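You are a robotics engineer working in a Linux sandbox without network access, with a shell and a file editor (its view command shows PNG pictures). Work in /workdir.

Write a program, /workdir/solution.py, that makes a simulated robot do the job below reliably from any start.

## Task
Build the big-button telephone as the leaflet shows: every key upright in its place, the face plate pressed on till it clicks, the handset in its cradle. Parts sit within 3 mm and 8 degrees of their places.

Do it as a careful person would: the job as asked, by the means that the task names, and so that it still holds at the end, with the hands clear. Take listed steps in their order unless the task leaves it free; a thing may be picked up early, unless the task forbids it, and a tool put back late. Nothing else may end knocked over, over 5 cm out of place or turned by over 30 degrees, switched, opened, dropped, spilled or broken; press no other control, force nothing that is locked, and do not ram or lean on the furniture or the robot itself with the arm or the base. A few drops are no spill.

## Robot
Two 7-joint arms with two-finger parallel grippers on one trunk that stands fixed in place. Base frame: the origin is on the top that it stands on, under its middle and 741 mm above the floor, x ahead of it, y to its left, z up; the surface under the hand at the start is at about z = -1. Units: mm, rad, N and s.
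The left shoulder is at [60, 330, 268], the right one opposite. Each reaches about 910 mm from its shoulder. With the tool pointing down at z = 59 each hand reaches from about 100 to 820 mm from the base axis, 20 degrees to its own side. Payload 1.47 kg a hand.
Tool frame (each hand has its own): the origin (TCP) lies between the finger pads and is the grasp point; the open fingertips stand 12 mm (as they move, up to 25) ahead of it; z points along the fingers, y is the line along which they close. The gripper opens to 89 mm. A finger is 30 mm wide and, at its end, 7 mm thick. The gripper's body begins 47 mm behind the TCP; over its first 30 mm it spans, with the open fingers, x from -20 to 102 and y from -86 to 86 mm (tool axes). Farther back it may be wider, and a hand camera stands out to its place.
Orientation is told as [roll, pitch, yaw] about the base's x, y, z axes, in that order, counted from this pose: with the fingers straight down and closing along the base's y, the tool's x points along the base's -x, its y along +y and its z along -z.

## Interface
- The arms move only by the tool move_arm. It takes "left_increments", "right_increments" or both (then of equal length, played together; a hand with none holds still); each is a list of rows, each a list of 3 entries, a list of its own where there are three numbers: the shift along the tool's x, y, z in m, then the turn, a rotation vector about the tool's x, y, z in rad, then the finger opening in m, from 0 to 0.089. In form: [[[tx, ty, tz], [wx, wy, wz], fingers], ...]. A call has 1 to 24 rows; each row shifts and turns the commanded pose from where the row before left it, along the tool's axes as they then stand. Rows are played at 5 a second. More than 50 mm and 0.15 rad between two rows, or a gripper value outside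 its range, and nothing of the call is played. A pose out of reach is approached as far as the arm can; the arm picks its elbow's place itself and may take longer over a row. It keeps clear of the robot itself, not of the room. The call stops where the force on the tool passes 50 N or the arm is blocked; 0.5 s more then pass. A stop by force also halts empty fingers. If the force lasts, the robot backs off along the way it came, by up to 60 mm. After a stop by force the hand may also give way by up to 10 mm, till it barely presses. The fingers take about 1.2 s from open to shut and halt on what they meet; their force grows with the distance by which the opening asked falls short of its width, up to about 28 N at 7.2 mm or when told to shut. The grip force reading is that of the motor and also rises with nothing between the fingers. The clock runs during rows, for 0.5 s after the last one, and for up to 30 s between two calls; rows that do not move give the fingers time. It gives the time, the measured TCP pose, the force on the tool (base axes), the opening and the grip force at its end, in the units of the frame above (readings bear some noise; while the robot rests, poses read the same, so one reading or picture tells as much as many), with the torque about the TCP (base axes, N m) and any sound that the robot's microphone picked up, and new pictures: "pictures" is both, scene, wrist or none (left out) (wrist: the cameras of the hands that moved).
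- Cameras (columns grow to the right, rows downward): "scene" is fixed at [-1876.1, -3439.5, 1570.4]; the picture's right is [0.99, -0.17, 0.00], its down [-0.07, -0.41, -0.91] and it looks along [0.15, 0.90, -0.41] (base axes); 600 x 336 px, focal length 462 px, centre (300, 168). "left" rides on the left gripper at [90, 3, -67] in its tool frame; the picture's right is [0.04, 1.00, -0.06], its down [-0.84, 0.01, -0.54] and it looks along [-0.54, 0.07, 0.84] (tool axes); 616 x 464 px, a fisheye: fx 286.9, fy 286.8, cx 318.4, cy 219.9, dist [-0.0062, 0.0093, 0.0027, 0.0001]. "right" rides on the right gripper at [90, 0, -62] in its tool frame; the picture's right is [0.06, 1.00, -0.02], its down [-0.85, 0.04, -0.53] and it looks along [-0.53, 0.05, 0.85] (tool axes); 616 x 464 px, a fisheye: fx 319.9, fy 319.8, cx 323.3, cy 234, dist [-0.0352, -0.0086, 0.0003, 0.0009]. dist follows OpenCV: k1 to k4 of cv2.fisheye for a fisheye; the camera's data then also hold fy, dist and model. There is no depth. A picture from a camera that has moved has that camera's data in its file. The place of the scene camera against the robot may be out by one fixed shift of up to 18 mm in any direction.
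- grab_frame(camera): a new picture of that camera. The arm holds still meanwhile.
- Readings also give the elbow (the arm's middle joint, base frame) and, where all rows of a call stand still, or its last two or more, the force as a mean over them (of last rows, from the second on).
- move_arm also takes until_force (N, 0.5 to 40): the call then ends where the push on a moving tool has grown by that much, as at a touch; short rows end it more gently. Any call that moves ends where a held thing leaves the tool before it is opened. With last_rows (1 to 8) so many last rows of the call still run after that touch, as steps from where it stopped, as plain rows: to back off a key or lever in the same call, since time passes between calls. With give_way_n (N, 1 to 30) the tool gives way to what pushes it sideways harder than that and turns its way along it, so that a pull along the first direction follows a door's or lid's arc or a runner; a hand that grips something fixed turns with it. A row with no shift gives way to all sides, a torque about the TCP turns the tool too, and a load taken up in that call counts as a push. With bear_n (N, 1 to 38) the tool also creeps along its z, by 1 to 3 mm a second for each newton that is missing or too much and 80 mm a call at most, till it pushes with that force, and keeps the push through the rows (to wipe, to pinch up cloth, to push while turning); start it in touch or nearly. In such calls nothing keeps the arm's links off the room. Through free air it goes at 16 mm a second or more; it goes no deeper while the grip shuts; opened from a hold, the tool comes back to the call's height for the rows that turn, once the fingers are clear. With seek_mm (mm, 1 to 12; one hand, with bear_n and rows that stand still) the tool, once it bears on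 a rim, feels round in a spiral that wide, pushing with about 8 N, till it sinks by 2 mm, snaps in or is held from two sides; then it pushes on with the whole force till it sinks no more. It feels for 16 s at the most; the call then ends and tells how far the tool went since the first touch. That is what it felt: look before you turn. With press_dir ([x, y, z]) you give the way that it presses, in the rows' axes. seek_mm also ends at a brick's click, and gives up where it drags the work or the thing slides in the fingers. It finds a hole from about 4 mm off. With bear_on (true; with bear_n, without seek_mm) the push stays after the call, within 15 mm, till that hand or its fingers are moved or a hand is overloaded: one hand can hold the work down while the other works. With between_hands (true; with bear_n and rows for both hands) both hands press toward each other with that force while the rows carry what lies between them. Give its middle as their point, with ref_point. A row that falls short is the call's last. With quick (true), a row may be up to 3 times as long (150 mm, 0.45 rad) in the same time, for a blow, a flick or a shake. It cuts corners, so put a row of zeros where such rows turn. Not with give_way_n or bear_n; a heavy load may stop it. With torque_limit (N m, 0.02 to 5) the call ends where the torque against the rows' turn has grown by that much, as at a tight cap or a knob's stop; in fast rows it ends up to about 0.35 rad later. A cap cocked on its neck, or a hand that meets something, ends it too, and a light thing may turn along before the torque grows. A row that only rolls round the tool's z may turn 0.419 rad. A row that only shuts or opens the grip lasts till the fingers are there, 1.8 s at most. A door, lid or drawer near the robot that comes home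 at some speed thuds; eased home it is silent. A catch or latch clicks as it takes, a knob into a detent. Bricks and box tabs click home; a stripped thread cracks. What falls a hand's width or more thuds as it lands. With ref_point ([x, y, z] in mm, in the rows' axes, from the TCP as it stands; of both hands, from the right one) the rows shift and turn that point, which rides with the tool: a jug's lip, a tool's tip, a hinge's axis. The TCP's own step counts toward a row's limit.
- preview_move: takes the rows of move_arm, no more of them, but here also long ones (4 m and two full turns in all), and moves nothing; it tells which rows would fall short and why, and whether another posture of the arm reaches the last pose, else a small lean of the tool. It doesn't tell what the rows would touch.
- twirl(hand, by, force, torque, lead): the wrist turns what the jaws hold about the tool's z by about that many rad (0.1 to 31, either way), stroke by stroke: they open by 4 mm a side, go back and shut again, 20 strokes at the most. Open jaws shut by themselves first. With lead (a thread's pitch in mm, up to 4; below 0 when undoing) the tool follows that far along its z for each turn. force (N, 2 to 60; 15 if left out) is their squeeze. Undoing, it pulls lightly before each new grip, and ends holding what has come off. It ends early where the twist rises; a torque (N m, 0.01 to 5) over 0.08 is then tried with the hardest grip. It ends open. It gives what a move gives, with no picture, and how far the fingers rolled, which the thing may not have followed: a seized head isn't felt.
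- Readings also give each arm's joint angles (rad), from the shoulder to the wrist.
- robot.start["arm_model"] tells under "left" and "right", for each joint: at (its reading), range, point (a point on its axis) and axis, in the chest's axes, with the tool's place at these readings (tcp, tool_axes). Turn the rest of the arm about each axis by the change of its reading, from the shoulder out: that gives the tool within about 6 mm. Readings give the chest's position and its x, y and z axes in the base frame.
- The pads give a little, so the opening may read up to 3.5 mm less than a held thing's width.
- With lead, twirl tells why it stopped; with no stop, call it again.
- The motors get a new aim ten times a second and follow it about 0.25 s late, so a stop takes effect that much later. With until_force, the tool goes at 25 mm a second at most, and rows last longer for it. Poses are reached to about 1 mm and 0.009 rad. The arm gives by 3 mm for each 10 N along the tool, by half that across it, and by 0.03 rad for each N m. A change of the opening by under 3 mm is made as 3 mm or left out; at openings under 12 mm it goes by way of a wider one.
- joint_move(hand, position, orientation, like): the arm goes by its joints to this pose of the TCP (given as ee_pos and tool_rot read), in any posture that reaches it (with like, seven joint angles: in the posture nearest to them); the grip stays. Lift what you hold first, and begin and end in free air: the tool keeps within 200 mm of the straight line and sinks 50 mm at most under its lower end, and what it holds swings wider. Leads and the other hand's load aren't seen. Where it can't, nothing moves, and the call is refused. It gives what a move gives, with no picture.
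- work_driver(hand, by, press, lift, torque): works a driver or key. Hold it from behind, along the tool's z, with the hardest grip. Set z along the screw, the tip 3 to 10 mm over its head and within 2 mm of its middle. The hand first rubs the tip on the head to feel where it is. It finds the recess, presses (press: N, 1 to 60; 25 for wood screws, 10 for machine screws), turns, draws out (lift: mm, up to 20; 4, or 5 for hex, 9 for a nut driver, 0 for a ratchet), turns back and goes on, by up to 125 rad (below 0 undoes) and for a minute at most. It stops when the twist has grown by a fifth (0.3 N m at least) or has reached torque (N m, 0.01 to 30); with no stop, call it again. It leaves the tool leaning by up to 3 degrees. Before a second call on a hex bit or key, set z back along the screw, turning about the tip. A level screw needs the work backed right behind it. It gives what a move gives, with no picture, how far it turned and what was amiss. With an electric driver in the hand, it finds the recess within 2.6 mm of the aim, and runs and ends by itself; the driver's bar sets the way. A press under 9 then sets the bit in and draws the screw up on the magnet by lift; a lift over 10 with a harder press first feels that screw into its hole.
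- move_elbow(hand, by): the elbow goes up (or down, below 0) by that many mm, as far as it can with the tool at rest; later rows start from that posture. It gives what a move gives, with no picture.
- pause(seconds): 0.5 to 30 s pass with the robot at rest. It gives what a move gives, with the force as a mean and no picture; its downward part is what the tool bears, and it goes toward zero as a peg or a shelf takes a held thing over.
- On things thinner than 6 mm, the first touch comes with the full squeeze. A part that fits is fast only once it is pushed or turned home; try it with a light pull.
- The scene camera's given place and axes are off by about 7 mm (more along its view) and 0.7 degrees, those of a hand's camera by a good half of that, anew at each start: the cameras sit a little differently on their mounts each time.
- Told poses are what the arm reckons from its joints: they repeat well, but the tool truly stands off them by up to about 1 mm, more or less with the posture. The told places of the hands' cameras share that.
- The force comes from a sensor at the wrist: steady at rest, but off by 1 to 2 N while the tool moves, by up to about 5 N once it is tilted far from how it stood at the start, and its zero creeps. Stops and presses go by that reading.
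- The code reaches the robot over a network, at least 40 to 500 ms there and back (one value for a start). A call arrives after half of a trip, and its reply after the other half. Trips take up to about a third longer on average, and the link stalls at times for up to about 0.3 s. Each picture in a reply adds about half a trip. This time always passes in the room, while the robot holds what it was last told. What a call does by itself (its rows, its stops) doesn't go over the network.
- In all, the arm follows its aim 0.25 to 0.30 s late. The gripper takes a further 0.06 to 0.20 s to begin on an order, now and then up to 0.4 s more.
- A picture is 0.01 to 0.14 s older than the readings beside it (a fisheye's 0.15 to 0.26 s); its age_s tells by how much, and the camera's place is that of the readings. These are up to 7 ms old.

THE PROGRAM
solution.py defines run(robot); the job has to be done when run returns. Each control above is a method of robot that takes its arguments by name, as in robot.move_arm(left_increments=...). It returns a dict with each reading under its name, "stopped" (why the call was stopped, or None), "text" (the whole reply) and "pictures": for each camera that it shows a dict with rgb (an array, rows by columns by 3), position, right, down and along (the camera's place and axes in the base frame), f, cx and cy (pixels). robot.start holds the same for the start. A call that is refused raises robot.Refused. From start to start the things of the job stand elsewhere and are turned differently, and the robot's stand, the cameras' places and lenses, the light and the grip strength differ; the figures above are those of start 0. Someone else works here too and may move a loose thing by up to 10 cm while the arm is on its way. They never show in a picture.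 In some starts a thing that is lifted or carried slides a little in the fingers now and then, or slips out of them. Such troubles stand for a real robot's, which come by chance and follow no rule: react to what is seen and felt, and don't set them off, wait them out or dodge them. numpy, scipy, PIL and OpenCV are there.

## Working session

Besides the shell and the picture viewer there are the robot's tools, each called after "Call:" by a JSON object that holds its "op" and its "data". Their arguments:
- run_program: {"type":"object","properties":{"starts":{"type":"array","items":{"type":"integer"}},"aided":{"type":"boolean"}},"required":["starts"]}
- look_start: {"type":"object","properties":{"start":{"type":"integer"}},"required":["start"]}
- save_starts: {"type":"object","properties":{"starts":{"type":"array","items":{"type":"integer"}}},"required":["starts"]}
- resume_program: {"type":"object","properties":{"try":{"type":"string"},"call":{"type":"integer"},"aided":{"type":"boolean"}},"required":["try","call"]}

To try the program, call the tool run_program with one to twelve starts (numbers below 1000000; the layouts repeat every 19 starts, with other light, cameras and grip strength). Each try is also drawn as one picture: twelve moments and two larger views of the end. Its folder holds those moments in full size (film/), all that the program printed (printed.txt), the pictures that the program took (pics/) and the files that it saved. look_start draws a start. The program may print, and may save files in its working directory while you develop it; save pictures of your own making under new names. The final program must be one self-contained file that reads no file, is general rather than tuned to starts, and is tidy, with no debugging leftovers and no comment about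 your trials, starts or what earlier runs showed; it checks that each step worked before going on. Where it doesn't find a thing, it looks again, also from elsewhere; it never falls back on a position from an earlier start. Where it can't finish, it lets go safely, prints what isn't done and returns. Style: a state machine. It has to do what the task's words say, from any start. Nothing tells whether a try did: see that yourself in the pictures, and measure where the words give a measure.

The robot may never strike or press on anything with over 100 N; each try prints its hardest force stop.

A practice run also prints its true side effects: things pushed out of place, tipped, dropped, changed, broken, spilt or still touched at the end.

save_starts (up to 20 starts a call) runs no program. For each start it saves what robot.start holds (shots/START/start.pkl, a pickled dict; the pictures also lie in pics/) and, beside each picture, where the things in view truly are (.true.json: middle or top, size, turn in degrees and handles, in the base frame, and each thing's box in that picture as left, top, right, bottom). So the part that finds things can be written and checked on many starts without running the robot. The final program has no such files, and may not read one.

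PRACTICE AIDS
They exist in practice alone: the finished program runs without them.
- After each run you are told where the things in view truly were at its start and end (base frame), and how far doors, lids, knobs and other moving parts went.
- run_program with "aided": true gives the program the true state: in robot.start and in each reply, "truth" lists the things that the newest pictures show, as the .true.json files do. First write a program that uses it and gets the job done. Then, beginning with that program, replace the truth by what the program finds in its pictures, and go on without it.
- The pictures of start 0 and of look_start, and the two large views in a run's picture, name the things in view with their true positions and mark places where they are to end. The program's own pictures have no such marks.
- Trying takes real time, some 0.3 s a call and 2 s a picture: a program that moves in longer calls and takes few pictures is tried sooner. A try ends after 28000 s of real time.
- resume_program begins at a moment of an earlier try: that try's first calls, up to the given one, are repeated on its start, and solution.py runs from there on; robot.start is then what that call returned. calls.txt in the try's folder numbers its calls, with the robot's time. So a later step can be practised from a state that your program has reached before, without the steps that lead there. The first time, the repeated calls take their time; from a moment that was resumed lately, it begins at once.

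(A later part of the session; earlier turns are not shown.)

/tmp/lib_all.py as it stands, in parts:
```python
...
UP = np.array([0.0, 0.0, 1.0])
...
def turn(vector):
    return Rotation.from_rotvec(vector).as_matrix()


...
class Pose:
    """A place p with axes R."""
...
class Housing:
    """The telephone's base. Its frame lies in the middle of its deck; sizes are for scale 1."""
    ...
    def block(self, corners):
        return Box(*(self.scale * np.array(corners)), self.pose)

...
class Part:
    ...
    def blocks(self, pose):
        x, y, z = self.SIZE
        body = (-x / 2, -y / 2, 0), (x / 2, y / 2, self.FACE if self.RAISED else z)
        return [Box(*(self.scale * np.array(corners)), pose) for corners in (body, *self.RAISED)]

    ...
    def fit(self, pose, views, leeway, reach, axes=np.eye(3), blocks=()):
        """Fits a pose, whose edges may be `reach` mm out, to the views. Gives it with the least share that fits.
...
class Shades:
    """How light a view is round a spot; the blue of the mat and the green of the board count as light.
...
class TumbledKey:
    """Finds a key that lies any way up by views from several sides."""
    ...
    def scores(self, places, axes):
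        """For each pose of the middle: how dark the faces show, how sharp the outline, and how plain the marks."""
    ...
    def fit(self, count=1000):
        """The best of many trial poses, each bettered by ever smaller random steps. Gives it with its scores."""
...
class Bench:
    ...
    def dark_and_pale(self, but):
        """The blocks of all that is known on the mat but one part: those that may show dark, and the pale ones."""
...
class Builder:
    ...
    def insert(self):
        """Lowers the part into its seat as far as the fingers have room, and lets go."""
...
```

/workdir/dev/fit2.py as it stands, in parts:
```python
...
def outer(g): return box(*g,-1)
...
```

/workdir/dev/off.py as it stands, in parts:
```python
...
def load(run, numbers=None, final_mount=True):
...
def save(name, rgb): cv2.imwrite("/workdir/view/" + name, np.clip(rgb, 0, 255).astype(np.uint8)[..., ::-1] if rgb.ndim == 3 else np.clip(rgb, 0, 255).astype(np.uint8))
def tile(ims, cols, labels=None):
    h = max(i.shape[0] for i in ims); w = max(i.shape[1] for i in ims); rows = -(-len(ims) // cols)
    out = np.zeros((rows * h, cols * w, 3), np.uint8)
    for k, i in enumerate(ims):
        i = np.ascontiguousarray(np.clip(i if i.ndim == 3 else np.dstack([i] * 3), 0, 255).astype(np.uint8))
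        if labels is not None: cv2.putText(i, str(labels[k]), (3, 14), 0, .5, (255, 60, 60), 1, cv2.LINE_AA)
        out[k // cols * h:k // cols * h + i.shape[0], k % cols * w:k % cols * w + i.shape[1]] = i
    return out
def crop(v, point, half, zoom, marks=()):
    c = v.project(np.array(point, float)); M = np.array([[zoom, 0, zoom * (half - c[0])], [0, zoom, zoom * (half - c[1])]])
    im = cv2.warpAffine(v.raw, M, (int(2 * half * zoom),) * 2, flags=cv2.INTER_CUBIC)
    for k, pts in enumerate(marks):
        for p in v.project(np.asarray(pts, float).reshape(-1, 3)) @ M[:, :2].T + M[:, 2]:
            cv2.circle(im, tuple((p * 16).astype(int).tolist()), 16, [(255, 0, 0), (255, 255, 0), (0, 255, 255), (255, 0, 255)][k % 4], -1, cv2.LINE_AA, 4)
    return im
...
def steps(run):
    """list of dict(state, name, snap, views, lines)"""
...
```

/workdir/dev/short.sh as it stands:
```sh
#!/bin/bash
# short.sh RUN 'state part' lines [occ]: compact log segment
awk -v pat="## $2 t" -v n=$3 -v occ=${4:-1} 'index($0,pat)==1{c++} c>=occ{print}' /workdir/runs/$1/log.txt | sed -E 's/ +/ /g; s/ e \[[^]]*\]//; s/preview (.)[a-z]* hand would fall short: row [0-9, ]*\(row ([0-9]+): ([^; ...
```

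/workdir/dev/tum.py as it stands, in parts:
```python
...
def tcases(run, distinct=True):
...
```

```bash
cd /workdir && cat > dev/brief.sh <<'EOF'
#!/bin/bash
# brief.sh RUN 'state part' lines [occ]: log segment without the moves
/workdir/dev/short.sh "$1" "$2" 100000 ${4:-1} 400 | grep -vE '^ *(mv|view|free|[0-9]+ +pv|pv|refit)' | sed -E "s/'name': '[a-z ]*', //; s/, 'size.*'yaw'/ yaw/; s/, 'box.*//" | head -$3 | cut -c1-${5:-150}
EOF
chmod +x dev/brief.sh; dev/brief.sh 026_start35 'align key 1' 40; cat src/47_tumbled.py src/40_housing.py
```

```text
## align key 1 t293.3
 DROP 2 key 1 [316.42 112.02 61.82] {'centre': [319.0, 112.0, 45.0] yaw: -87.0, 'tilt': 0, 'foot_top_z': [38.0, 52.0]}
key 1, align: practice drop
## inspect key 1 t302.4
## search key 1 t302.4
 note key 1 (319.8, 111.3, 38.9) yaw -86.3 tilt 1.3 0.97
## inspect key 1 t322.1
## locate key 1 t322.1
 tumbled [-0.05 0.63 0.43] (319.7, 111.5, 38.9) yaw -86.9 tilt 0.5 TRUE-est [-0.7 0.6 -0.5] yaw -0 tilt 0
## search key 1 t339.1
 note key 1 (320.0, 111.2, 38.6) yaw -86.8 tilt 0.9 0.96
## inspect key 1 t348.4
## locate key 1 t348.4
 tumbled [-0.07 0.64 0.44] (319.7, 111.3, 38.7) yaw -87.0 tilt 0.5 TRUE-est [-0.7 0.7 -0.4] yaw -0 tilt 0
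## search key 1 t365.0
 note key 1 (319.5, 111.0, 38.8) yaw -87.0 tilt 3.0 0.96
## inspect key 1 t374.1
## locate key 1 t374.1
 tumbled [-0.05 0.65 0.45] (319.9, 111.6, 38.7) yaw -86.9 tilt 0.6 TRUE-est [-0.9 0.5 -0.3] yaw -0 tilt 0
## search key 1 t390.7
 note key 1 (317.7, 110.1, 36.2) yaw -86.1 tilt 10.2 0.95
## inspect key 1 t400.5
## locate key 1 t400.5
 tumbled [-0.05 0.62 0.43] (319.8, 111.3, 38.8) yaw -87.0 tilt 0.5 TRUE-est [-0.7 0.8 -0.5] yaw -0 tilt 0
## search key 1 t416.7
 note key 1 (319.4, 111.8, 39.7) yaw -85.9 tilt 3.7 0.96
## inspect key 1 t426.1
## locate key 1 t426.1
 tumbled [-0.05 0.65 0.44] (319.9, 111.4, 38.7) yaw -86.9 tilt 0.5 TRUE-est [-0.8 0.6 -0.4] yaw -0 tilt 0
## search key 1 t442.6
 note key 1 (319.3, 111.4, 37.9) yaw -87.4 tilt 2.5 0.96
## inspect key 1 t452.4
## locate key 1 t452.4
 tumbled [-0.07 0.67 0.44] (319.6, 111.3, 38.6) yaw -87.0 tilt 0.4 TRUE-est [-0.6 0.7 -0.3] yaw -0 tilt 0
## search key 1 t468.7
 note key 1 (319.3, 110.8, 37.2) yaw -87.2 tilt 3.9 0.95
## inspect key 1 t478.4
## locate key 1 t478.4
 tumbled [-0.04 0.64 0.43] (319.9, 111.4, 38.7) yaw -87.0 tilt 0.6 TRUE-est [-0.8 0.7 -0.4] yaw -0 tilt 0
## search key 1 t494.8


class Shades:
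    """How light a view is round a spot; the blue of the mat and the green of the board count as light.

    Its darkness is +1 where it is dark and no known block explains that, and -1 where it is light.
    """

    def __init__(self, view, spot, half, dark_blocks, light_blocks):
        self.eye, self.grid = view.camera.p, plane_grid(Pose(spot), half, half, 1.0)
        red, green, blue = np.maximum(view.colours(self.grid), 0).transpose(2, 0, 1)
        lightness = green + 2 * np.maximum(blue - red, 0) + 2 * np.maximum(green - np.maximum(red, blue), 0)
        unlettered = cv2.morphologyEx(lightness, cv2.MORPH_OPEN, disc(7))
        thick, ground = (cv2.morphologyEx(unlettered, cv2.MORPH_CLOSE, disc(width)) for width in (11, 41))
        darkness = np.clip((0.5 - thick / np.maximum(ground, np.median(thick) + 1)) / 0.12, -1, 1) * view.sees(self.grid)
        dark, light = (np.min([block.entry(self.eye, self.grid, margin) for block in blocks], axis=0)
                       for blocks, margin in ((dark_blocks, 1.0), (light_blocks, 0.0)))
        darkness[(cv2.morphologyEx(np.uint8(dark < light), cv2.MORPH_CLOSE, disc(9)) > 0) & (darkness > 0)] = 0.0
        self.darkness, self.levels = cv2.GaussianBlur(np.float32(darkness), (0, 0), 1.0), np.log(lightness + 8)

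    def at(self, field, points):
        corner, rays = self.grid[0, 0], points - self.eye
        cells = np.float32(self.eye + rays * (corner[2] - self.eye[2]) / rays[..., 2:] - corner)
        return cv2.remap(field, cells[..., 0], cells[..., 1], cv2.INTER_LINEAR, borderMode=cv2.BORDER_REPLICATE)

    def contrast(self, lighter, darker):
        return np.tanh((self.at(self.levels, lighter) - self.at(self.levels, darker)) / 0.4)

    def patches(self):
        """The middles of the dark patches that have about a key's size, the likeliest first."""
        dark = np.maximum(self.darkness, 0)
        likeness = cv2.GaussianBlur(dark, (0, 0), 6.0) - cv2.GaussianBlur(dark, (0, 0), 20.0)
        likeness -= norm(self.grid - self.grid.mean((0, 1)), axis=-1) / 500
        return [self.grid[cell] for cell in peaks_of(likeness, 4, 25) if likeness[cell] > 0.1]


class TumbledKey:
    """Finds a key that lies any way up by views from several sides."""

    AXES, SIGNS = np.eye(3), (-1, 1)
    FACES = np.array([np.roll(point, axis) for axis in range(3)
                      for point in itertools.product((-1, 1), *[np.linspace(-0.75, 0.75, 4)] * 2)])
    RIMS = np.array([np.roll(point, axis) for axis in range(3)
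                     for point in itertools.product(np.linspace(-0.9, 0.9, 4), (-1, 1), (-1, 1))])
    MARKS = np.array([(0.15 * x, (0.15 if z < 0 else 0.4) * y, z) for z in (-1, 1) for x in (-1, -0.4, 0.4, 1) for y in (-1, 0, 1)])

    def __init__(self, size, shades, solids):
        self.size, self.shades, self.spot = size, shades, shades[0].grid.mean((0, 1))
        depths = [solid.entry(self.spot + 1e4 * UP, shades[0].grid) for solid in solids]
        self.tops = np.float32(np.maximum(1e4 * (1 - np.min(depths, axis=0)), -30.0))

    def scores(self, places, axes):
        """For each pose of the middle: how dark the faces show, how sharp the outline, and how plain the marks."""
        def placed(points):
            return places[:, None] + points @ axes.transpose(0, 2, 1)

        half, along = self.size / 2, abs(self.RIMS) < 1
        surface, marks = placed(self.FACES * half), self.MARKS * half
        x, y, z = np.float32(surface - self.shades[0].grid[0, 0]).transpose(2, 0, 1)
        sunk = np.clip(cv2.remap(self.tops, x, y, cv2.INTER_LINEAR) - z - 1, 0, 4).mean(1)
        total = 0
        for shades in self.shades:
            sight = (shades.eye - self.spot) @ axes / norm(shades.eye - self.spot)
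            darkness = shades.at(shades.darkness, surface)
            outward = np.cross(along, sight[:, None])
            lengths = norm(outward, axis=2) + 1e-9
            sides = np.sign(outward * self.RIMS).sum(2) / 2
            outward *= (sides / lengths)[..., None]
            contrast = shades.contrast(*(placed(self.RIMS * (half - 2) + reach * outward) for reach in (3.2, 0.6)))
            marked = shades.contrast(placed(marks), placed(marks + np.sign(marks) * (7.5, 0, 0)))
            total += np.array([(np.minimum(darkness, 0.5 * darkness)).mean(1) - sunk,
                               (contrast * abs(sides) * lengths) @ (along @ self.size) / 400,
                               (marked * self.MARKS[:, 2] * np.clip(2 * sight[:, 2:] * self.MARKS[:, 2], 0, 1)).mean(1)])
        return total / len(self.shades)

    def fit(self, count=1000):
        """The best of many trial poses, each bettered by ever smaller random steps. Gives it with its scores."""
        random = np.random.default_rng(0)
        places, axes = self.spot + random.uniform(-1, 1, (count, 3)) * (15, 15, 22), turn(random.normal(0, 1.5, (count, 3)))
        scores = np.full(count, -np.inf)
        for spread in np.geomspace(4.0, 0.2, 80):
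            new_places = places + random.normal(0, spread, (count, 3))
            new_axes = turn(random.normal(0, spread / 10, (count, 3))) @ axes
            new_axes[::5] = axes[::5] @ turn(np.pi / 2 * random.integers(1, 4) * np.eye(3)[random.integers(3)])
            new_scores = self.scores(new_places, new_axes).sum(0)
            better = new_scores > scores
            places[better], axes[better], scores[better] = new_places[better], new_axes[better], new_scores[better]
            kept = np.argsort(-scores)[np.arange(count) % (count - count // 16)]
            places, axes, scores = places[kept], axes[kept], scores[kept]
        return Pose(places[0], axes[0]) @ Pose(-self.size * UP / 2), self.scores(places[:1], axes[:1])[:, 0]

# --------------------------------------------------------------------------- the housing

class Housing:
    """The telephone's base. Its frame lies in the middle of its deck; sizes are for scale 1."""

    SIZE = np.array([202.0, 188.0, 21.0])
    KEYPAD, KEY_PITCH = np.array([33.7, -33.5, 0.0]), np.array([32.0, 25.0])
    BOARD_POCKET, SPEAKER_RING = np.array([33.7, 54.9, 0.0]), np.array([-67.2, 0.1, 0.0])
    BARE_SPOT = (-29.0, -10.0, 0.0)
    BODY = (-101, -94, -21), (101, 94, 0)
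    BRACKETS = [((78 * x, 71 * y, -21), (110 * x, 103 * y, -12)) for x in (-1, 1) for y in (-1, 1)]
    SOLIDS = ((-101, -94, -21), (101, 94, -8)), ((-42, -94, -21), (101, 27, 0)), ((-389, -134, -27), (456, 193, -21))
    OVER_THE_MAT = (-389, -134, -900), (456, 193, 900)
    EDGES = np.vstack([
        rectangle_edges(KEYPAD, KEY_PITCH * (3, 4), LIGHTER),
        rectangle_edges(BOARD_POCKET, (107.4, 53.6), LIGHTER),
        rectangle_edges(SPEAKER_RING + (0, 64.4, 0), (47.9, 48.9), LIGHTER, 4.0),
        rectangle_edges(SPEAKER_RING - (0, 64.4, 0), (47.9, 48.9), LIGHTER, 4.0),
        circle_edges(SPEAKER_RING + 3.8 * UP, 17.6, LIGHTER, 20),
        circle_edges(SPEAKER_RING + 3.8 * UP, 20.15, DARKER, 20),
        rectangle_edges(-1.5 * UP, (200.6, 187.4), DARKER, 10.0)])

    def __init__(self, pose, scale):
        self.pose, self.scale = pose, scale

    @classmethod
    def find(cls, view):
        """Searches an overview picture for the housing. Gives None if it does not show."""
        found = []
        for pose, scale in find_outlines(view, cls.EDGES, Pose().raised(cls.SIZE[2] + 4),
                                         np.radians(np.arange(0, 360, 3.0)), 4.0, 3, (0.94, 0.98, 1.02, 1.06)):
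            housing = cls(pose, scale)
            found.append((housing.refit([view], (10, 10, 0.01, 0.1, 0.05), (10, 6, 4, 2)), housing))
        share, housing = max(found, key=lambda entry: entry[0])
        trace("housing", [round(entry[0], 2) for entry in found], housing.pose, housing.scale)  # DEV
        return housing if share > 0.5 else None

    def edges_in(self, view, blocks):
        return self.EDGES[view.sees(self.pose(self.scale * self.EDGES[:, :3]), blocks)]

    def refit(self, views, leeway, radii, mount_leeway=(0.0, 0.0), blocks=(), least_share=0.0):
        """Fits the place, turn and size of the housing, and the error of the camera's mount, to the views."""
        arm = views[0].arm
        models = [self.edges_in(view, blocks) for view in views]
        if min(map(len, models)) < 40:
            return 0.0

        def arrange(unknowns):
            mount_error = arm.mount_error @ Pose(unknowns[5:8], turn(unknowns[8:]))
            return (self.pose.moved(unknowns[:3], unknowns[3] * UP), self.scale + unknowns[4],
                    [view.told @ mount_error for view in views])

        unknowns, shares = fit_edges(views, models, arrange, np.r_[leeway, np.repeat(mount_leeway, 3)], radii)
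        if min(shares) >= least_share:
            self.pose, self.scale, cameras = arrange(unknowns)
            arm.mount_error = views[0].told.inverse() @ cameras[0]
        return min(shares)

    @property
    def floor(self):
        """The height of the mat that the housing stands on."""
        return self.pose.p[2] - self.scale * self.SIZE[2]

    def block(self, corners):
        return Box(*(self.scale * np.array(corners)), self.pose)

    def spot(self, point):
        """The frame, with the housing's axes, at a point of its drawing."""
        return self.pose @ Pose(self.scale * np.asarray(point))
```

```bash
cd /workdir && dev/brief.sh 026_start5 'align key 4' 22; echo; dev/brief.sh 026_start36 'align key 8' 40; echo; dev/brief.sh 026_start25 'inspect key #' 12
```

```text
## align key 4 t664.1
 DROP 2 key 4 [333.2 64.95 55.94] {'centre': [334.0, 65.0, 43.0] yaw: -88.0, 'tilt': 0, 'foot_top_z': [36.0, 50.0]}
key 4, align: practice drop
## inspect key 4 t678.5
## search key 4 t678.5
 note key 4 (332.6, 64.2, 33.3) yaw -87.8 tilt 5.3 0.92
## inspect key 4 t688.7
## locate key 4 t688.7
 tumbled [0.02 0.43 0.48] (333.8, 65.4, 36.3) yaw -88.6 tilt 1.5 TRUE-est [ 0.1 -0.2 -0.1] yaw 1 tilt 0
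## search key 4 t716.0
 note key 4 (332.4, 66.1, 33.4) yaw -88.2 tilt 5.4 0.94
## inspect key 4 t723.3
## locate key 4 t723.3
 tumbled [-0.01 0.44 0.47] (333.8, 65.1, 35.7) yaw -87.8 tilt 0.8 TRUE-est [ 0.1 -0.1 0.5] yaw -0 tilt 0
## search key 4 t750.9
 note key 4 (332.8, 63.8, 34.3) yaw -87.4 tilt 5.9 0.92
## inspect key 4 t758.4
## locate key 4 t758.4
 tumbled [0.01 0.49 0.32] (339.1, 53.2, 38.1) yaw 6.4 tilt 21.8 TRUE-est [-7.3 13. -1.4] yaw -94 tilt 0
## search key 4 t785.4
 note key 4 (332.5, 64.8, 34.3) yaw -87.9 tilt 4.9 0.92
## inspect key 4 t792.9

## align key 8 t1504.2
 DROP 0 key 8 [282.19 66.49 47.02] {'centre': [283.0, 78.0, 38.0] yaw: -106.0, 'tilt': 90, 'foot_top_z': [25.0, 51.0]}
key 8, align: practice drop
## inspect key 8 t1509.5
## search key 8 t1509.5
## locate key 8 t1514.0
 tumbled [0.09 0.45 0.23] (284.8, 84.6, 35.3) yaw -144.0 tilt 23.2 TRUE-est [-2.2 -4. -3.5] yaw 38 tilt 90
## search key 8 t1546.4
## locate key 8 t1557.0
 tumbled [0.01 0.47 0.41] (302.1, 83.6, 45.4) yaw -10.4 tilt 22.2 TRUE-est [-16.7 -6.3 -13.7] yaw -96 tilt 90
## search key 8 t1585.9
## locate key 8 t1595.9
 tumbled [-0.02 0.5 0.39] (371.0, 27.4, 33.8) yaw 80.4 tilt 164.1 TRUE-est [-89.2 52. 10.6] yaw 174 tilt 90
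## search key 8 t1631.2
## locate key 8 t1639.0
 tumbled [-0.06 0.48 0.32] (373.1, 27.5, 34.3) yaw 8.7 tilt 167.3 TRUE-est [-90.2 51.9 10.2] yaw -115 tilt 90
## search key 8 t1671.2
## locate key 8 t1679.0
 tumbled [-0.09 0.41 0.46] (346.1, 76.4, 43.4) yaw -7.8 tilt 26.1 TRUE-est [-63.4 4.5 -11.4] yaw -98 tilt 90
## search key 8 t1709.8
## locate key 8 t1718.2
 tumbled [-0.05 0.56 0.16] (353.0, 85.3, 38.5) yaw -1.8 tilt 72.1 TRUE-est [-76.4 -7.3 -2.6] yaw -104 tilt 90
## search key 8 t1750.9
## locate key 8 t1759.9
 tumbled [-0.09 0.4 0.46] (349.3, 71.8, 44.0) yaw 14.7 tilt 16.8 TRUE-est [-64.4 6.4 -12.4] yaw -121 tilt 90
## search key 8 t1789.1
## locate key 8 t1796.5
 tumbled [-0.08 0.39 0.4 ] (348.8, 57.4, 41.7) yaw 174.3 tilt 11.6 TRUE-est [-65.2 21.8 -10.2] yaw 80 tilt 90
## search key 8 t1829.3
## locate key 8 t1929.0
 tumbled [0.18 0.55 0.17] (393.2, 110.6, 23.7) yaw 2.6 tilt 58.4 TRUE-est [-109.9 -38.3 10.8] yaw -109 tilt 90
## pick key 8 t1955.7
 grasp lean -0.52 width 26.4 open 42 rough 1 left 0.00
key 8, pick: the fingers did not close on it as they should
## regroup key 8 t1973.6
## inspect key 8 t1973.6
## search key 8 t1973.6
## locate key 8 t1978.3
 tumbled [0.02 0.5 0.41] (301.3, 81.7, 45.2) yaw -177.3 tilt 6.0 TRUE-est [-17.8 -4.2 -13.9] yaw 71 tilt 90
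## search key 8 t2008.4

## inspect key # t2018.9
 note key # (132.6, -271.0, -7.1) yaw -95.3 tilt 1.5 0.97
## pick key # t2037.7
key #, pick: no way to take it
## regroup key # t2037.7
## inspect key # t2037.7
key #, inspect: out of reach
## regroup key # t2037.7
## inspect key # t2037.7
## search key # t2037.7
 note key # (133.5, -271.7, -5.1) yaw -95.6 tilt 1.1 0.98
## inspect key # t2062.8
```

```bash
cd /workdir && dev/short.sh 026_start7 'align key 5' 75 1 400 | grep -v -E '^ *(view|free)' | sed -E "s/'name': '[a-z ]*', //; s/, 'size.*'yaw'/ yaw/; s/, 'box.*//; s/ q \[[^]]*\]//" | cut -c1-170
```

```text
## align key 5 t1419.1
 mv l t1421.2 n7 [373.5 -1.6 83.5] rot [-0.1 -0.1 44.3] F [-0.4 0.2 0.2] w 19.3 27.9 
 mv l t1425.0 n1 [284.3 17.7 74.7] rot [-0.3 0. 95. ] F [-0.5 0.3 0.1] w 0.0 22.5 
 DROP 1 key 5 [284.41 18.21 43.14] {'centre': [282.0, 17.0, 33.0] yaw: -84.0, 'tilt': 18, 'foot_top_z': [23.0, 44.0]}
key 5, align: practice drop
 mv l t1428.8 n15 [481.5 439.6 330.2] rot [ -0.2 -0.3 179.9] F [-1.1 -0.2 0.4] w 0.0 23.0 
 mv l t1431.7 n1 [481.1 439.9 330.7] rot [ -0.1 -0.4 -180. ] F [-0.5 0.4 0.1] w 0.0 23.2 {'swivel': 0.0} 
## inspect key 5 t1431.7
## search key 5 t1431.7
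 mv l t1437.2 n24 [380.7 48.8 157.1] rot [ 7.2 16.4 1.3] F [-0.6 0.3 0.2] w 88.8 0.0 
 mv l t1439.0 n6 [366.8 -5.3 133.7] rot [ 0.1 19.8 -22.2] F [-0.5 0.5 0.2] w 88.8 0.0 
 note key 5 (284.3, 18.0, 27.7) yaw -84.1 tilt 18.7 0.98
## inspect key 5 t1439.0
## locate key 5 t1439.0
 mv l t1444.7 n7 [ 275.7 -105.6 78.6] rot [ 0.2 19.8 -37.9] F [-0.7 0.5 0.3] w 88.8 0.1 
 mv l t1450.2 n24 [358.9 70.2 79.1] rot [ -0.1 20. 115.9] F [-0.6 0.4 0. ] w 88.8 0.0 
 mv l t1454.3 n17 [289.8 111.7 78.5] rot [-0.1 19.9 10.2] F [-0.7 0.4 0.2] w 88.8 0.0 
 tumbled [0.2 0.51 0.49] (284.3, 18.5, 27.1) yaw -84.4 tilt 17.9 TRUE-est [-0.4 -0.8 -0.3] yaw 0 tilt 18
## pick key 5 t1454.3
 mv l t1464.3 n6 [283.3 17.5 80.7] rot [0. 0. 6.1] F [-0.7 0.6 0.2] w 41.7 0.0 
 grasp lean 0.30 width 26.2 open 42 rough 1 left 0.07
 mv l t1465.1 n1 [283.3 17.5 80.7] rot [0. 0. 6.1] F [-0.5 0.8 0.1] w 41.7 0.2 
 mv l t1466.5 n3 [282.5 18. 60.1] rot [0. 0.1 6.1] F [-0.7 0.7 0.2] w 41.7 0.0 {'until_force': 5.0} 
 mv l t1468.1 n1 [282.6 17.4 61. ] rot [0. 0. 6.1] F [-1. 0.9 3.1] w 26.0 27.7 
 mv l t1469.1 n2 [282.7 18.3 74.7] rot [0. 0. 6.1] F [-0.5 1.3 -3.3] w 26.0 27.5 
 mv l t1470.5 n4 [282.4 17.5 67.6] rot [0. 0.1 6.1] F [ 0. 0.6 -3.8] w 26.0 27.3 {'until_force': 8.0} stopped in row 4 (left hand): the force on the tool changed by as mu
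 mv l t1472.4 n5 [283.3 17.5 72.9] rot [0. 0.1 6.1] F [-0.6 0.5 0.1] w 42.0 0.1 {'give_way_n': 1.5} 
 mv l t1473.4 n2 [282.9 17.8 84.4] rot [0. 0.1 6.1] F [-0.8 0.6 0.2] w 42.0 0.2 
key 5, pick: it is caught on something
## regroup key 5 t1473.4
## inspect key 5 t1473.4
## locate key 5 t1473.4
 mv l t1476.1 n10 [ 276.6 -104.8 78.8] rot [ 0. 20.1 -38. ] F [-0.6 0.4 0. ] w 88.8 0.0 
 mv l t1481.6 n24 [359. 70.9 79.7] rot [ -0.2 20. 116.4] F [-0.6 0.6 0.3] w 88.8 0.1 
 mv l t1485.7 n17 [289.6 112.5 79. ] rot [ 0.3 19.8 10.7] F [-0.5 0.4 0.2] w 88.8 0.1 
 tumbled [0.2 0.51 0.49] (283.9, 18.4, 33.2) yaw -84.3 tilt 17.6 TRUE-est [ 0. 0.1 -0.5] yaw 0 tilt 17
## pick key 5 t1485.7
 mv l t1498.6 n23 [479.2 439.9 330.6] rot [ 0. 0.2 -180. ] F [-0.6 0.6 0.3] w 88.8 0.0 
 mv l t1502.1 n1 [479.2 439.9 330.1] rot [ -0.1 0.3 -180. ] F [-0.6 0.4 0.3] w 88.8 0.1 {'swivel': 2.7} 
 mv r t1505.7 n1 [ 479.7 -441.3 329.8] rot [ -0.1 0.3 -180. ] F [ 0.2 0.1 -0.5] w 88.8 0.0 {'swivel': 0.0} 
 mv r t1509.8 n17 [281. 18.5 83.6] rot [ 0.1 -0.2 -174.1] F [ 0.2 0. -0.7] w 42.0 0.0 
 grasp lean -0.31 width 26.1 open 42 rough 1 left 0.03
 mv r t1510.6 n1 [282. 18.8 83.7] rot [ 0.1 -0.3 -174.1] F [ 0.1 0.1 -0.7] w 42.0 0.1 
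 mv r t1512.0 n3 [281.7 18.9 63. ] rot [ 0. -0.3 -174. ] F [-1.2 -0.8 2.4] w 42.0 0.1 {'until_force': 5.0} 
 mv r t1513.4 n1 [282.2 18.4 64. ] rot [ -0.3 -0.2 -173.9] F [ 0. -0.5 3.7] w 25.5 28.4 
 mv r t1514.4 n2 [281.7 18.1 76.3] rot [ -0.2 -0.2 -173.9] F [ 0.1 0.2 -0.7] w 25.5 27.7 
## set_aside key 5 t1514.4
 mv r t1517.3 n9 [ 291.9 -121.4 51.5] rot [ -0.1 -17.9 140.2] F [ 0.3 0.1 -0.3] w 25.5 27.8 
 mv r t1519.4 n9 [ 292.1 -121.6 29.6] rot [ 0.1 -17.9 140.1] F [ 0.2 -0.7 1.1] w 25.5 27.9 {'until_force': 3.0} stopped in row 8 (right hand): the force on the tool chang
 mv r t1521.4 n5 [ 292.1 -121.5 29.5] rot [ 0.1 -17.9 140.1] F [ 0.3 0.2 -0.1] w 41.2 0.0 {'give_way_n': 1.5} 
 mv r t1522.4 n2 [ 292. -121.7 41.3] rot [ 0.1 -17.9 140.1] F [ 0.3 0. -0.1] w 41.2 0.1 
## regroup key 5 t1522.4
## inspect key 5 t1522.4
 mv r t1524.9 n7 [241.9 -72.6 75.2] rot [ -0.3 -0.1 139.4] F [ 0.2 -0.2 -0.5] w 41.2 0.3 
 note key 5 (285.5, -116.8, 1.9) yaw -130.3 tilt 0.4 0.98
## pick key 5 t1524.9
 mv r t1527.9 n7 [ 285.4 -116.9 54.1] rot [ -0.3 -0.2 139.4] F [ 0.2 0. -0.5] w 41.2 0.0 
 pick 0.92 (286.0, -116.4, 1.0) yaw -130.3 tilt 0.0 TRUE-est [ 0. 0.4 -1.6] yaw 0 tilt 0
 grasp lean 0.00 width 25.8 open 42 rough 0 left 0.00
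 mv r t1528.9 n1 [ 286.5 -117. 53.9] rot [ -0.3 -0.2 139.9] F [ 0.3 0. -0.4] w 41.2 0.1 
 mv r t1530.3 n3 [ 285.9 -116.2 32.1] rot [ -0.2 -0.2 139.9] F [ 0.1 -0.4 -0.6] w 41.2 0.1 {'until_force': 5.0} 
 mv r t1531.7 n1 [ 286.1 -116.2 32.6] rot [ 0. 0. 139.9] F [ 0.2 0. -0.6] w 25.5 27.5 
 mv r t1532.7 n2 [ 286. -116.5 47.3] rot [ 0. 0. 139.9] F [ 0.3 0.2 -0.4] w 25.5 28.0 
## align key 5 t1532.7
```

```bash
cd /workdir && dev/short.sh 026_start7 'align key 5' 400 2 400 | grep -v -E '^ *(view|free)' | sed -E "s/ q \[[^]]*\]//" | awk '/align key 5|insert key 5/{p=1} /inspect key 5/{p=0} p' | cut -c1-170 | head -60; grep -n "view" runs/026_start7/log.txt | awk -F: -v a=$(grep -n "## locate key 5" runs/026_start7/log.txt | head -1 | cut -d: -f1) '$1>a' | head -7
```

```text
## align key 5 t1532.7
 mv r t1535.5 n11 [283.8 18.9 73.8] rot [ -0.2 -0.3 -175. ] F [ 0.3 0. -0.5] w 25.5 27.5 
 hold 0.93 d [-0.01 -0.05 -0.25] deg [-0.06 -0.42 0.09] TRUE-est [-1. -0. -1.5] yaw 0 tilt 0
 refit 0.44 (301.9, 53.7, 20.8) yaw -85.0 tilt 0.0 [0. 0. 0.] 259
key 5, align: the housing is not seen where it was
## set_aside key 5 t1535.5
 mv r t1537.8 n6 [ 262.4 -119.5 52.9] rot [ -0.1 0.2 -175.1] F [ 0.3 -0.1 -0.5] w 25.5 28.1 
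 mv r t1539.9 n9 [ 261.9 -119.5 32. ] rot [ -0.1 0.2 -175.1] F [0.3 0.1 0.2] w 25.5 28.0 {'until_force': 3.0} stopped in row 7 (right hand): the force on the tool changed
 mv r t1541.9 n5 [ 261.8 -119.6 32. ] rot [ -0.1 0.1 -175.1] F [ 0.1 0. -0.5] w 42.0 0.1 {'give_way_n': 1.5} 
 mv r t1542.8 n2 [ 262. -119.2 42.8] rot [ -0.1 0.2 -175.1] F [ 0.2 0. -0.5] w 42.0 0.1 
## regroup key 5 t1542.8
 mv r t1546.2 n13 [ 480.1 -439.7 330.2] rot [ -0.2 0.1 -180. ] F [ 0.2 -0.1 -0.4] w 42.0 0.0 
 mv r t1547.1 n1 [ 480.1 -440.2 330. ] rot [ -0.1 0.1 -180. ] F [ 0.3 0. -0.4] w 42.0 0.1 {'swivel': 0.0} 
 mv r t1552.6 n24 [375.1 -4.3 232.5] rot [-8.6 14.5 -1.7] F [ 0.2 0.1 -0.3] w 88.8 0.0 
 mv r t1554.6 n7 [356.2 77. 213.9] rot [ 0.3 20.1 29.3] F [ 0. 0. -0.5] w 88.8 0.0 
## align key 5 t1566.0
 mv r t1568.5 n9 [284. 19. 74.5] rot [-0.1 0. 5.1] F [ 0.3 -0.1 -0.5] w 25.5 28.1 
 hold 0.91 d [ 0.02 0.05 -0.3 ] deg [-0.06 0.25 0.09] TRUE-est [ 1.2 0. -1.5] yaw -0 tilt 0
 refit 0.44 (301.9, 53.7, 20.8) yaw -85.0 tilt 0.0 [0. 0. 0.] 190
key 5, align: the housing is not seen where it was
## set_aside key 5 t1568.5
 mv r t1571.6 n6 [ 263.7 -118.7 54. ] rot [-0.1 -0.4 5.1] F [ 0.4 0. -0.4] w 25.5 28.3 
 mv r t1573.7 n9 [ 262.2 -117.9 32.2] rot [-0.1 -0.4 5.1] F [ 0.4 0. -0.1] w 25.5 28.0 {'until_force': 3.0} stopped in row 8 (right hand): the force on the tool changed b
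 mv r t1575.7 n5 [ 262.2 -117.9 32.2] rot [-0.1 -0.4 5.1] F [ 0.2 0. -0.4] w 42.0 0.0 {'give_way_n': 1.5} 
 mv r t1577.4 n2 [ 262.5 -118.8 43.4] rot [-0.1 -0.4 5.1] F [ 0.3 0. -0.5] w 42.0 0.1 
## regroup key 5 t1577.4
 mv r t1580.3 n11 [356.5 74.3 213.5] rot [ 0.2 20.1 28.9] F [ 0.1 -0.1 -0.3] w 88.5 0.1 
## align key 5 t1608.2
 mv l t1610.7 n9 [280.8 16.8 73.6] rot [-0.3 0.2 94.5] F [-0.8 0.1 0.3] w 19.3 27.4 
 hold 0.99 d [-0.15 -0.02 0.86] deg [-0.07 -0.39 0.02] TRUE-est [ 0.1 -0.6 -0.2] yaw -1 tilt 0
 refit 0.45 (299.5, 52.9, 20.8) yaw -85.5 tilt 0.0 [0. 0. 0.] 168
key 5, align: the housing is not seen where it was
## set_aside key 5 t1610.7
 mv l t1613.2 n6 [ 283.4 -118.9 54. ] rot [-0.3 0.6 94.5] F [-0.8 0.4 0. ] w 19.3 28.4 
 mv l t1615.3 n9 [ 283.2 -119. 31.5] rot [-0.3 0.6 94.5] F [-1. 0.1 0.8] w 19.3 28.8 {'until_force': 3.0} stopped in row 8 (left hand): the force on the tool changed by a
 mv l t1617.3 n5 [ 283.2 -119. 31.5] rot [-0.3 0.6 94.5] F [-0.9 0.1 0. ] w 34.7 0.1 {'give_way_n': 1.5} 
 mv l t1618.3 n2 [ 283. -119. 42.7] rot [-0.3 0.6 94.5] F [-0.7 0.1 0. ] w 34.7 0.1 
## regroup key 5 t1618.3
 mv l t1623.0 n20 [353.5 30.5 211.4] rot [ 0.1 20.3 -20.6] F [-0.9 0.3 0.2] w 88.8 0.0 
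## align key 5 t1634.8
 mv l t1637.2 n9 [282.2 16.8 74.1] rot [0. 0.5 5.2] F [-0.7 0.2 0. ] w 25.5 27.7 
 hold 0.93 d [0.6 0.06 0.14] deg [ 0.04 0.58 -0.07] TRUE-est [-0.5 0.2 -0.2] yaw -0 tilt 0
 refit 0.58 (301.1, 50.2, 22.2) yaw -84.6 tilt 0.0 [ 0.83 -2.11 1.37] 211
## insert key 5 t1637.2
 mv l t1638.5 n3 [284.1 14.3 68.3] rot [0.1 0. 5.1] F [-1. 0.3 2.8] w 25.5 27.4 
 over [ 0.12 -0.56 15.19] [ 0.06 0.19 -0.22] entry 9.7 rest 6.2
 mv l t1639.4 n3 [284.1 14.7 68.3] rot [0.1 0. 5.2] F [-1. 0.3 0.7] w 25.5 28.1 {'until_force': 5.0} stopped in row 2 (left hand): the force on the tool changed by as muc
 height 15.2 [-1. 0.3 0.7]
 mv l t1641.0 n5 [284.6 14.2 68.4] rot [-0.1 -0.1 5.2] F [-0.2 -0.4 4.3] w 25.5 27.8 {'bear_n': 6.0, 'give_way_n': 1.0} 
 height after push 15.3 [-0.2 -0.4 4.3] [ 0.72 -0.69 15.29]
 mv l t1652.6 n3 [282.7 18. 63.3] rot [ 0. -0.3 4.4] F [-0.5 0.2 0.5] w 25.5 27.7 {'bear_n': 6.0, 'seek_mm': 3.0} stopped in row 3 (left hand): it sank and bears again, o
 height after seek 10.2 [-0.5 0.2 0.5] [-1.18 3.11 10.19]
 mv l t1653.6 n2 [282.4 18. 74.3] rot [ 0. -0.3 4.3] F [-0.6 -0.1 -3.7] w 25.5 27.9 
key 5, insert: it does not go in
## set_aside key 5 t1653.6
 mv l t1655.8 n6 [ 289.8 -127.3 71. ] rot [-0.3 -1. 5.2] F [-2.1 5.2 27.8] w 26.0 28.0 
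key 5, set_aside: the arm fell short
## set_aside key 5 t1655.8
 mv l t1657.7 n3 [ 288.6 -124.5 71. ] rot [ 0.2 -0.7 5.3] F [-1.5 1.1 0.8] w 25.5 27.3 stopped in row 3 (left hand): the force on the tool passed its limit at 65 N (the r
key 5, set_aside: stopped in row 3 (left hand): the force on the tool passed its limit at 65 N (the readings are from after the stop); the commanded pose is now the measu
976:      view 131 
978:      view 132 
980:      view 133 
997:      view 134 
999:      view 135 
1001:      view 136 
1021:      view 137 
```

```bash
cd /workdir && export OMP_NUM_THREADS=1 OPENBLAS_NUM_THREADS=1 && cat > /tmp/v.py <<'EOF'
import sys; sys.path.insert(0, "/workdir/dev")
from off import *
ims=[]
def show(run,state,name,occ,tn):
    s=[s for s in steps(run) if s["state"]==state and s["name"]==name][occ]
    V=load(run,s["views"])
    for v in list(V.values())[:3]: ims.append(np.clip(crop(v,v.truth[tn]["centre"],70,2.2)*1.5,0,255))
show("026_start7","locate","key 5",0,"five keycap")
show("026_start36","locate","key 8",0,"eight keycap")
show("026_start5","locate","key 4",0,"four keycap")
save("a.png",tile(ims,3))
EOF
python3 /tmp/v.py
```

```text
(no output)
```

View /workdir/view/a.png

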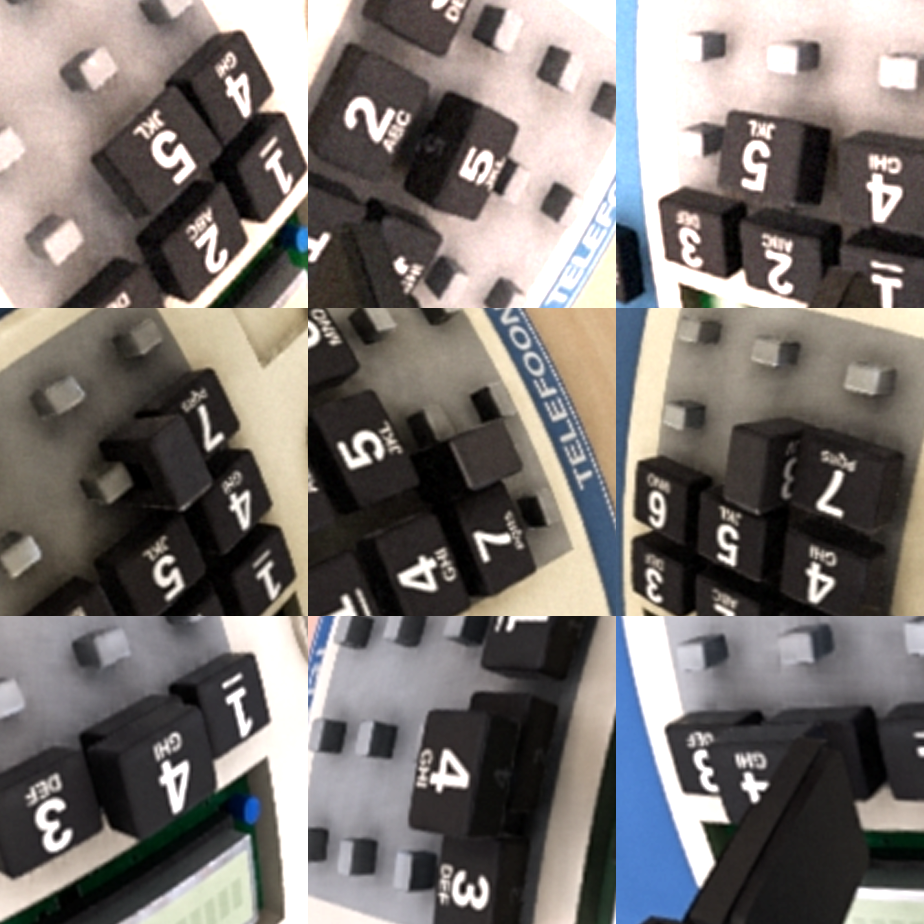

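```bash
cd /workdir && cat dev/tum.py dev/t_tum.py dev/t_false.py; python3 -c "
import pickle;print(pickle.load(open('runs/026_start36/end.pkl','rb'))['truth']['eight keycap'])"
```

```text
"""locate cases: (run, step, views, bench, key, spot, truth)"""
import sys; sys.path.insert(0, "/workdir/dev")
from data import *
def tcases(run, distinct=True):
    last = None
    for s in steps(run):
        if s["state"] == "locate" and len(s["views"]) > 1:
            V = load(run, s["views"]); V = [V[n] for n in s["views"]]; B, p = bench_of(s["snap"])
            t = V[-1].truth[TRUE_NAME[p.name]]; spot = np.r_[s["snap"]["last_seen"][:2], B.housing.pose.p[2]]
            if norm(spot[:2] - t["centre"][:2]) > 25: continue
            if distinct and last == (t["centre"], t["tilt"]): continue
            others = [V[-1].truth[TRUE_NAME[k.name]]["centre"] for k in B.keys if k is not p and not k.seated and not k.pose and TRUE_NAME[k.name] in V[-1].truth]
            if others and norm(np.subtract(others, t["centre"]), axis=1).min() < 45: continue
            last = t["centre"], t["tilt"]
            yield run, s, V, B, p, spot, t
if __name__ == "__main__":
    ims = []; labels = []; n = 0
    for run in runs("020*"):
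        for k, (run, s, V, B, p, spot, t) in enumerate(tcases(run)):
            n += 1
            if k % 5 == 1:
                for v in (V + V)[:3]: ims.append(crop(v, t["centre"], 55, 1.0)); labels.append("%d t%d" % (v.number, t["tilt"]))
    print(n, t); save("m.png", tile(ims, 12, labels))
import sys; sys.path.insert(0, "/workdir/dev")
from tum import *
def one(run):
    out = []
    for run, s, V, B, p, spot, t in tcases(run):
        t0 = time.time(); r = B.find_tumbled(V, p, spot); sc, pose = B.last; dark, light = sc, sc.sum()
        e = pose(p.size * UP / 2) - t["centre"]; dt = np.degrees(pose.tilt) - t["tilt"]
        tall = np.ptp(p.blocks(pose)[0].corners[:, 2]) - np.ptp(t["foot_top_z"])
        bad = r is None or norm(e) > 4 or abs(dt) > 20 or abs(tall) > 5
        ims = []
        if bad:
            for v in (V + V)[:3]:
                ims += [crop(v, t["centre"], 50, 1.1, [p.blocks(pose)[0].corners])]
        out.append((run, V[0].number, t["tilt"], t["centre"][2], e, dt, tall, dark, light, bad, ims, time.time() - t0))
    return out
R = pmap(one, runs(sys.argv[1] if len(sys.argv) > 1 else "020*"))
for r in R:
    if r[9]: print(r[0][4:], r[1], "tilt", r[2], "z", r[3], "e", r[4].round(1), "dt %.0f tall %.0f %s %.2f" % r[5:9])
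print(len(R), "cases, bad", sum(r[9] for r in R), "median err", np.median([norm(r[4]) for r in R]).round(1), "tilt err", np.median([abs(r[5]) for r in R]).round(1), "time %.1f" % np.mean([r[-1] for r in R]))
print('good scores', np.percentile([r[8] for r in R if not r[9]], (0, 5, 25, 50)))
bad = [r for r in R if r[9]][:16]
if bad: save("m.png", tile(sum((r[10] for r in bad), []), 12, sum(([r[1]] + [""] * 2 for r in bad), [])))
import sys; sys.path.insert(0, "/workdir/dev")
from tum import *
def one(run):
    out = []
    for k, (run, s, V, B, p, spot, t) in enumerate(tcases(run)):
        p.pose = B.find_tumbled(V, p, spot); good = B.last[0]
        q = Key(11 if p.number < 11 else 10, p.scale)
        if not p.pose: continue
        d = B.housing.pose.p - spot; sp = spot + 40 * d / norm(d)
        B.find_tumbled(V, q, sp); sc, pose = B.last
        near = min(norm(pose(p.size * UP / 2) - x["centre"]) for n, x in V[-1].truth.items() if "keycap" in n)
        if near > 10: out.append((good, sc))
    return out
R = np.array(pmap(one, runs("020_start29,020_start36,020_start7,020_start5")))
for i in (0, 1):
    o = R[np.argsort(R[:, i].sum(1)), i]; print(np.c_[o, o.sum(1)][:6] if i == 0 else np.c_[o, o.sum(1)][-8:])
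print(len(R), np.median(R[:, 1].sum(1)))
{'name': 'eight keycap', 'centre': [283.0, 78.0, 38.0], 'size': [26.0, 20.0, 14.0], 'yaw': -106.0, 'tilt': 90, 'foot_top_z': [25.0, 51.0]}
```

```bash
cd /workdir && export OMP_NUM_THREADS=1 OPENBLAS_NUM_THREADS=1 && cat dev/data.py | head -40; cat > /tmp/b.py <<'EOF'
import sys; sys.path.insert(0, "/workdir/dev")
from tum import *
def trace_error(*a): return ""
ims=[]
for run,name in (("026_start36","key 8"),("026_start5","key 4")):
  n=0
  for run, s, V, B, p, spot, t in tcases(run, False):
    if p.name!=name: continue
    dark, pale = B.dark_and_pale(p)
    solids = dark + pale[1:] + [B.housing.block(c) for c in Housing.SOLIDS]
    T=TumbledKey(p.size,[Shades(v,spot,70,dark,pale) for v in V],solids)
    pose,sc=T.fit(); print(name,"fit",sc,sc.sum().round(2),pose(p.size*UP/2)-t["centre"], "spot", spot-t["centre"])
    rng=np.random.default_rng(1); N=20000
    pl=np.array(t["centre"])+rng.normal(0,.7,(N,3)); 
    base=[turn((0,s*np.pi/2,0)) for s in (1,-1)] if t["tilt"]>45 else [np.eye(3)]*2
    ax=turn(rng.normal(0,.02,(N,3)))@turn(np.outer(rng.uniform(0,6.3,N),UP))@np.array(base)[rng.integers(2,size=N)]
    S=T.scores(pl,ax); i=S.sum(0).argmax(); print("   true",S[:,i],S[:,i].sum().round(2))
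    tp=Pose(pl[i],ax[i])@Pose(-p.size*UP/2)
    if n==0:
        for v,sh in zip(V,T.shades): ims.append(crop(v,t["centre"],60,2,[p.blocks(pose)[0].corners,p.blocks(tp)[0].corners]))
        for sh in T.shades: ims.append(cv2.resize((1-sh.darkness[::-1])*127,(240,240)))
    n+=1
    if n==3: break
save("a.png",tile(ims,6))
EOF
python3 /tmp/b.py
```

```text
"""cases(glob): every saved view with its state, part, bench and truth"""
import sys; sys.path.insert(0, "/workdir/dev")
from off import *
import off, multiprocessing
off.trace = lambda *a: None; off.trace_error = lambda *a: ""
cv2.setNumThreads(1)
def runs(g): return [os.path.basename(d) for d in sorted(sum((glob.glob("/workdir/runs/" + x) for x in g.split(",")), [])) if os.path.exists(d + "/states.txt")]
def cases(run, want=lambda s: True):
    for s in steps(run):
        if s["views"] and want(s):
            V = load(run, s["views"])
            for n in s["views"]:
                B, p = bench_of(s["snap"]); yield s, V[n], B, p
def truth_of(v, p):
    t = v.truth.get(TRUE_NAME[p.name])
    if not t or "yaw" not in t: return None, 0
    P = true_pose(t).raised(-p.size[2] / 2)
    return P, t.get("tilt", 0)
def error_of(v, p, pose):
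    """error across the line of sight (mm) and in yaw (deg)"""
    t = v.truth[TRUE_NAME[p.name]]; e = pose(p.size * (0, 0, .5)) - t["centre"]; r = t["centre"] - v.camera.p; r /= norm(r)
    yaw = np.arctan2(pose.R[1, 0], pose.R[0, 0])
    return norm(e - r * (e @ r)), np.degrees(min(abs(wrap(np.radians(t["yaw"]) - yaw - y)) for y in p.TURNS)) * (len(p.TURNS) < 3)
def pmap(f, items):
    with multiprocessing.Pool(2) as P: return [x for r in P.map(f, items, 1) for x in r]
key 8 fit [0.07 0.47 0.24] 0.77 [2.33 3.33 4.14] spot [  1.19  -1.51 -13.16]
   true [0.13 0.28 0.25] 0.66
key 8 fit [-0.02  0.44  0.48] 0.9 [19.57  4.67 15.48] spot [  3.19  -1.51 -13.16]
   true [0.12 0.28 0.23] 0.64
key 4 fit [0.02 0.42 0.48] 0.92 [-0.55  0.    0.55] spot [ -0.85  -0.48 -21.56]
   true [0.01 0.36 0.49] 0.86
key 4 fit [-0.01  0.44  0.47] 0.9 [-1.66 -0.67 -0.62] spot [ -1.04   0.73 -21.56]
   true [-0.01  0.36  0.49] 0.84
key 4 fit [0.01 0.49 0.32] 0.82 [  7.32 -13.06   0.55] spot [ -0.77  -0.71 -21.56]
   true [-0.01  0.36  0.48] 0.84
```

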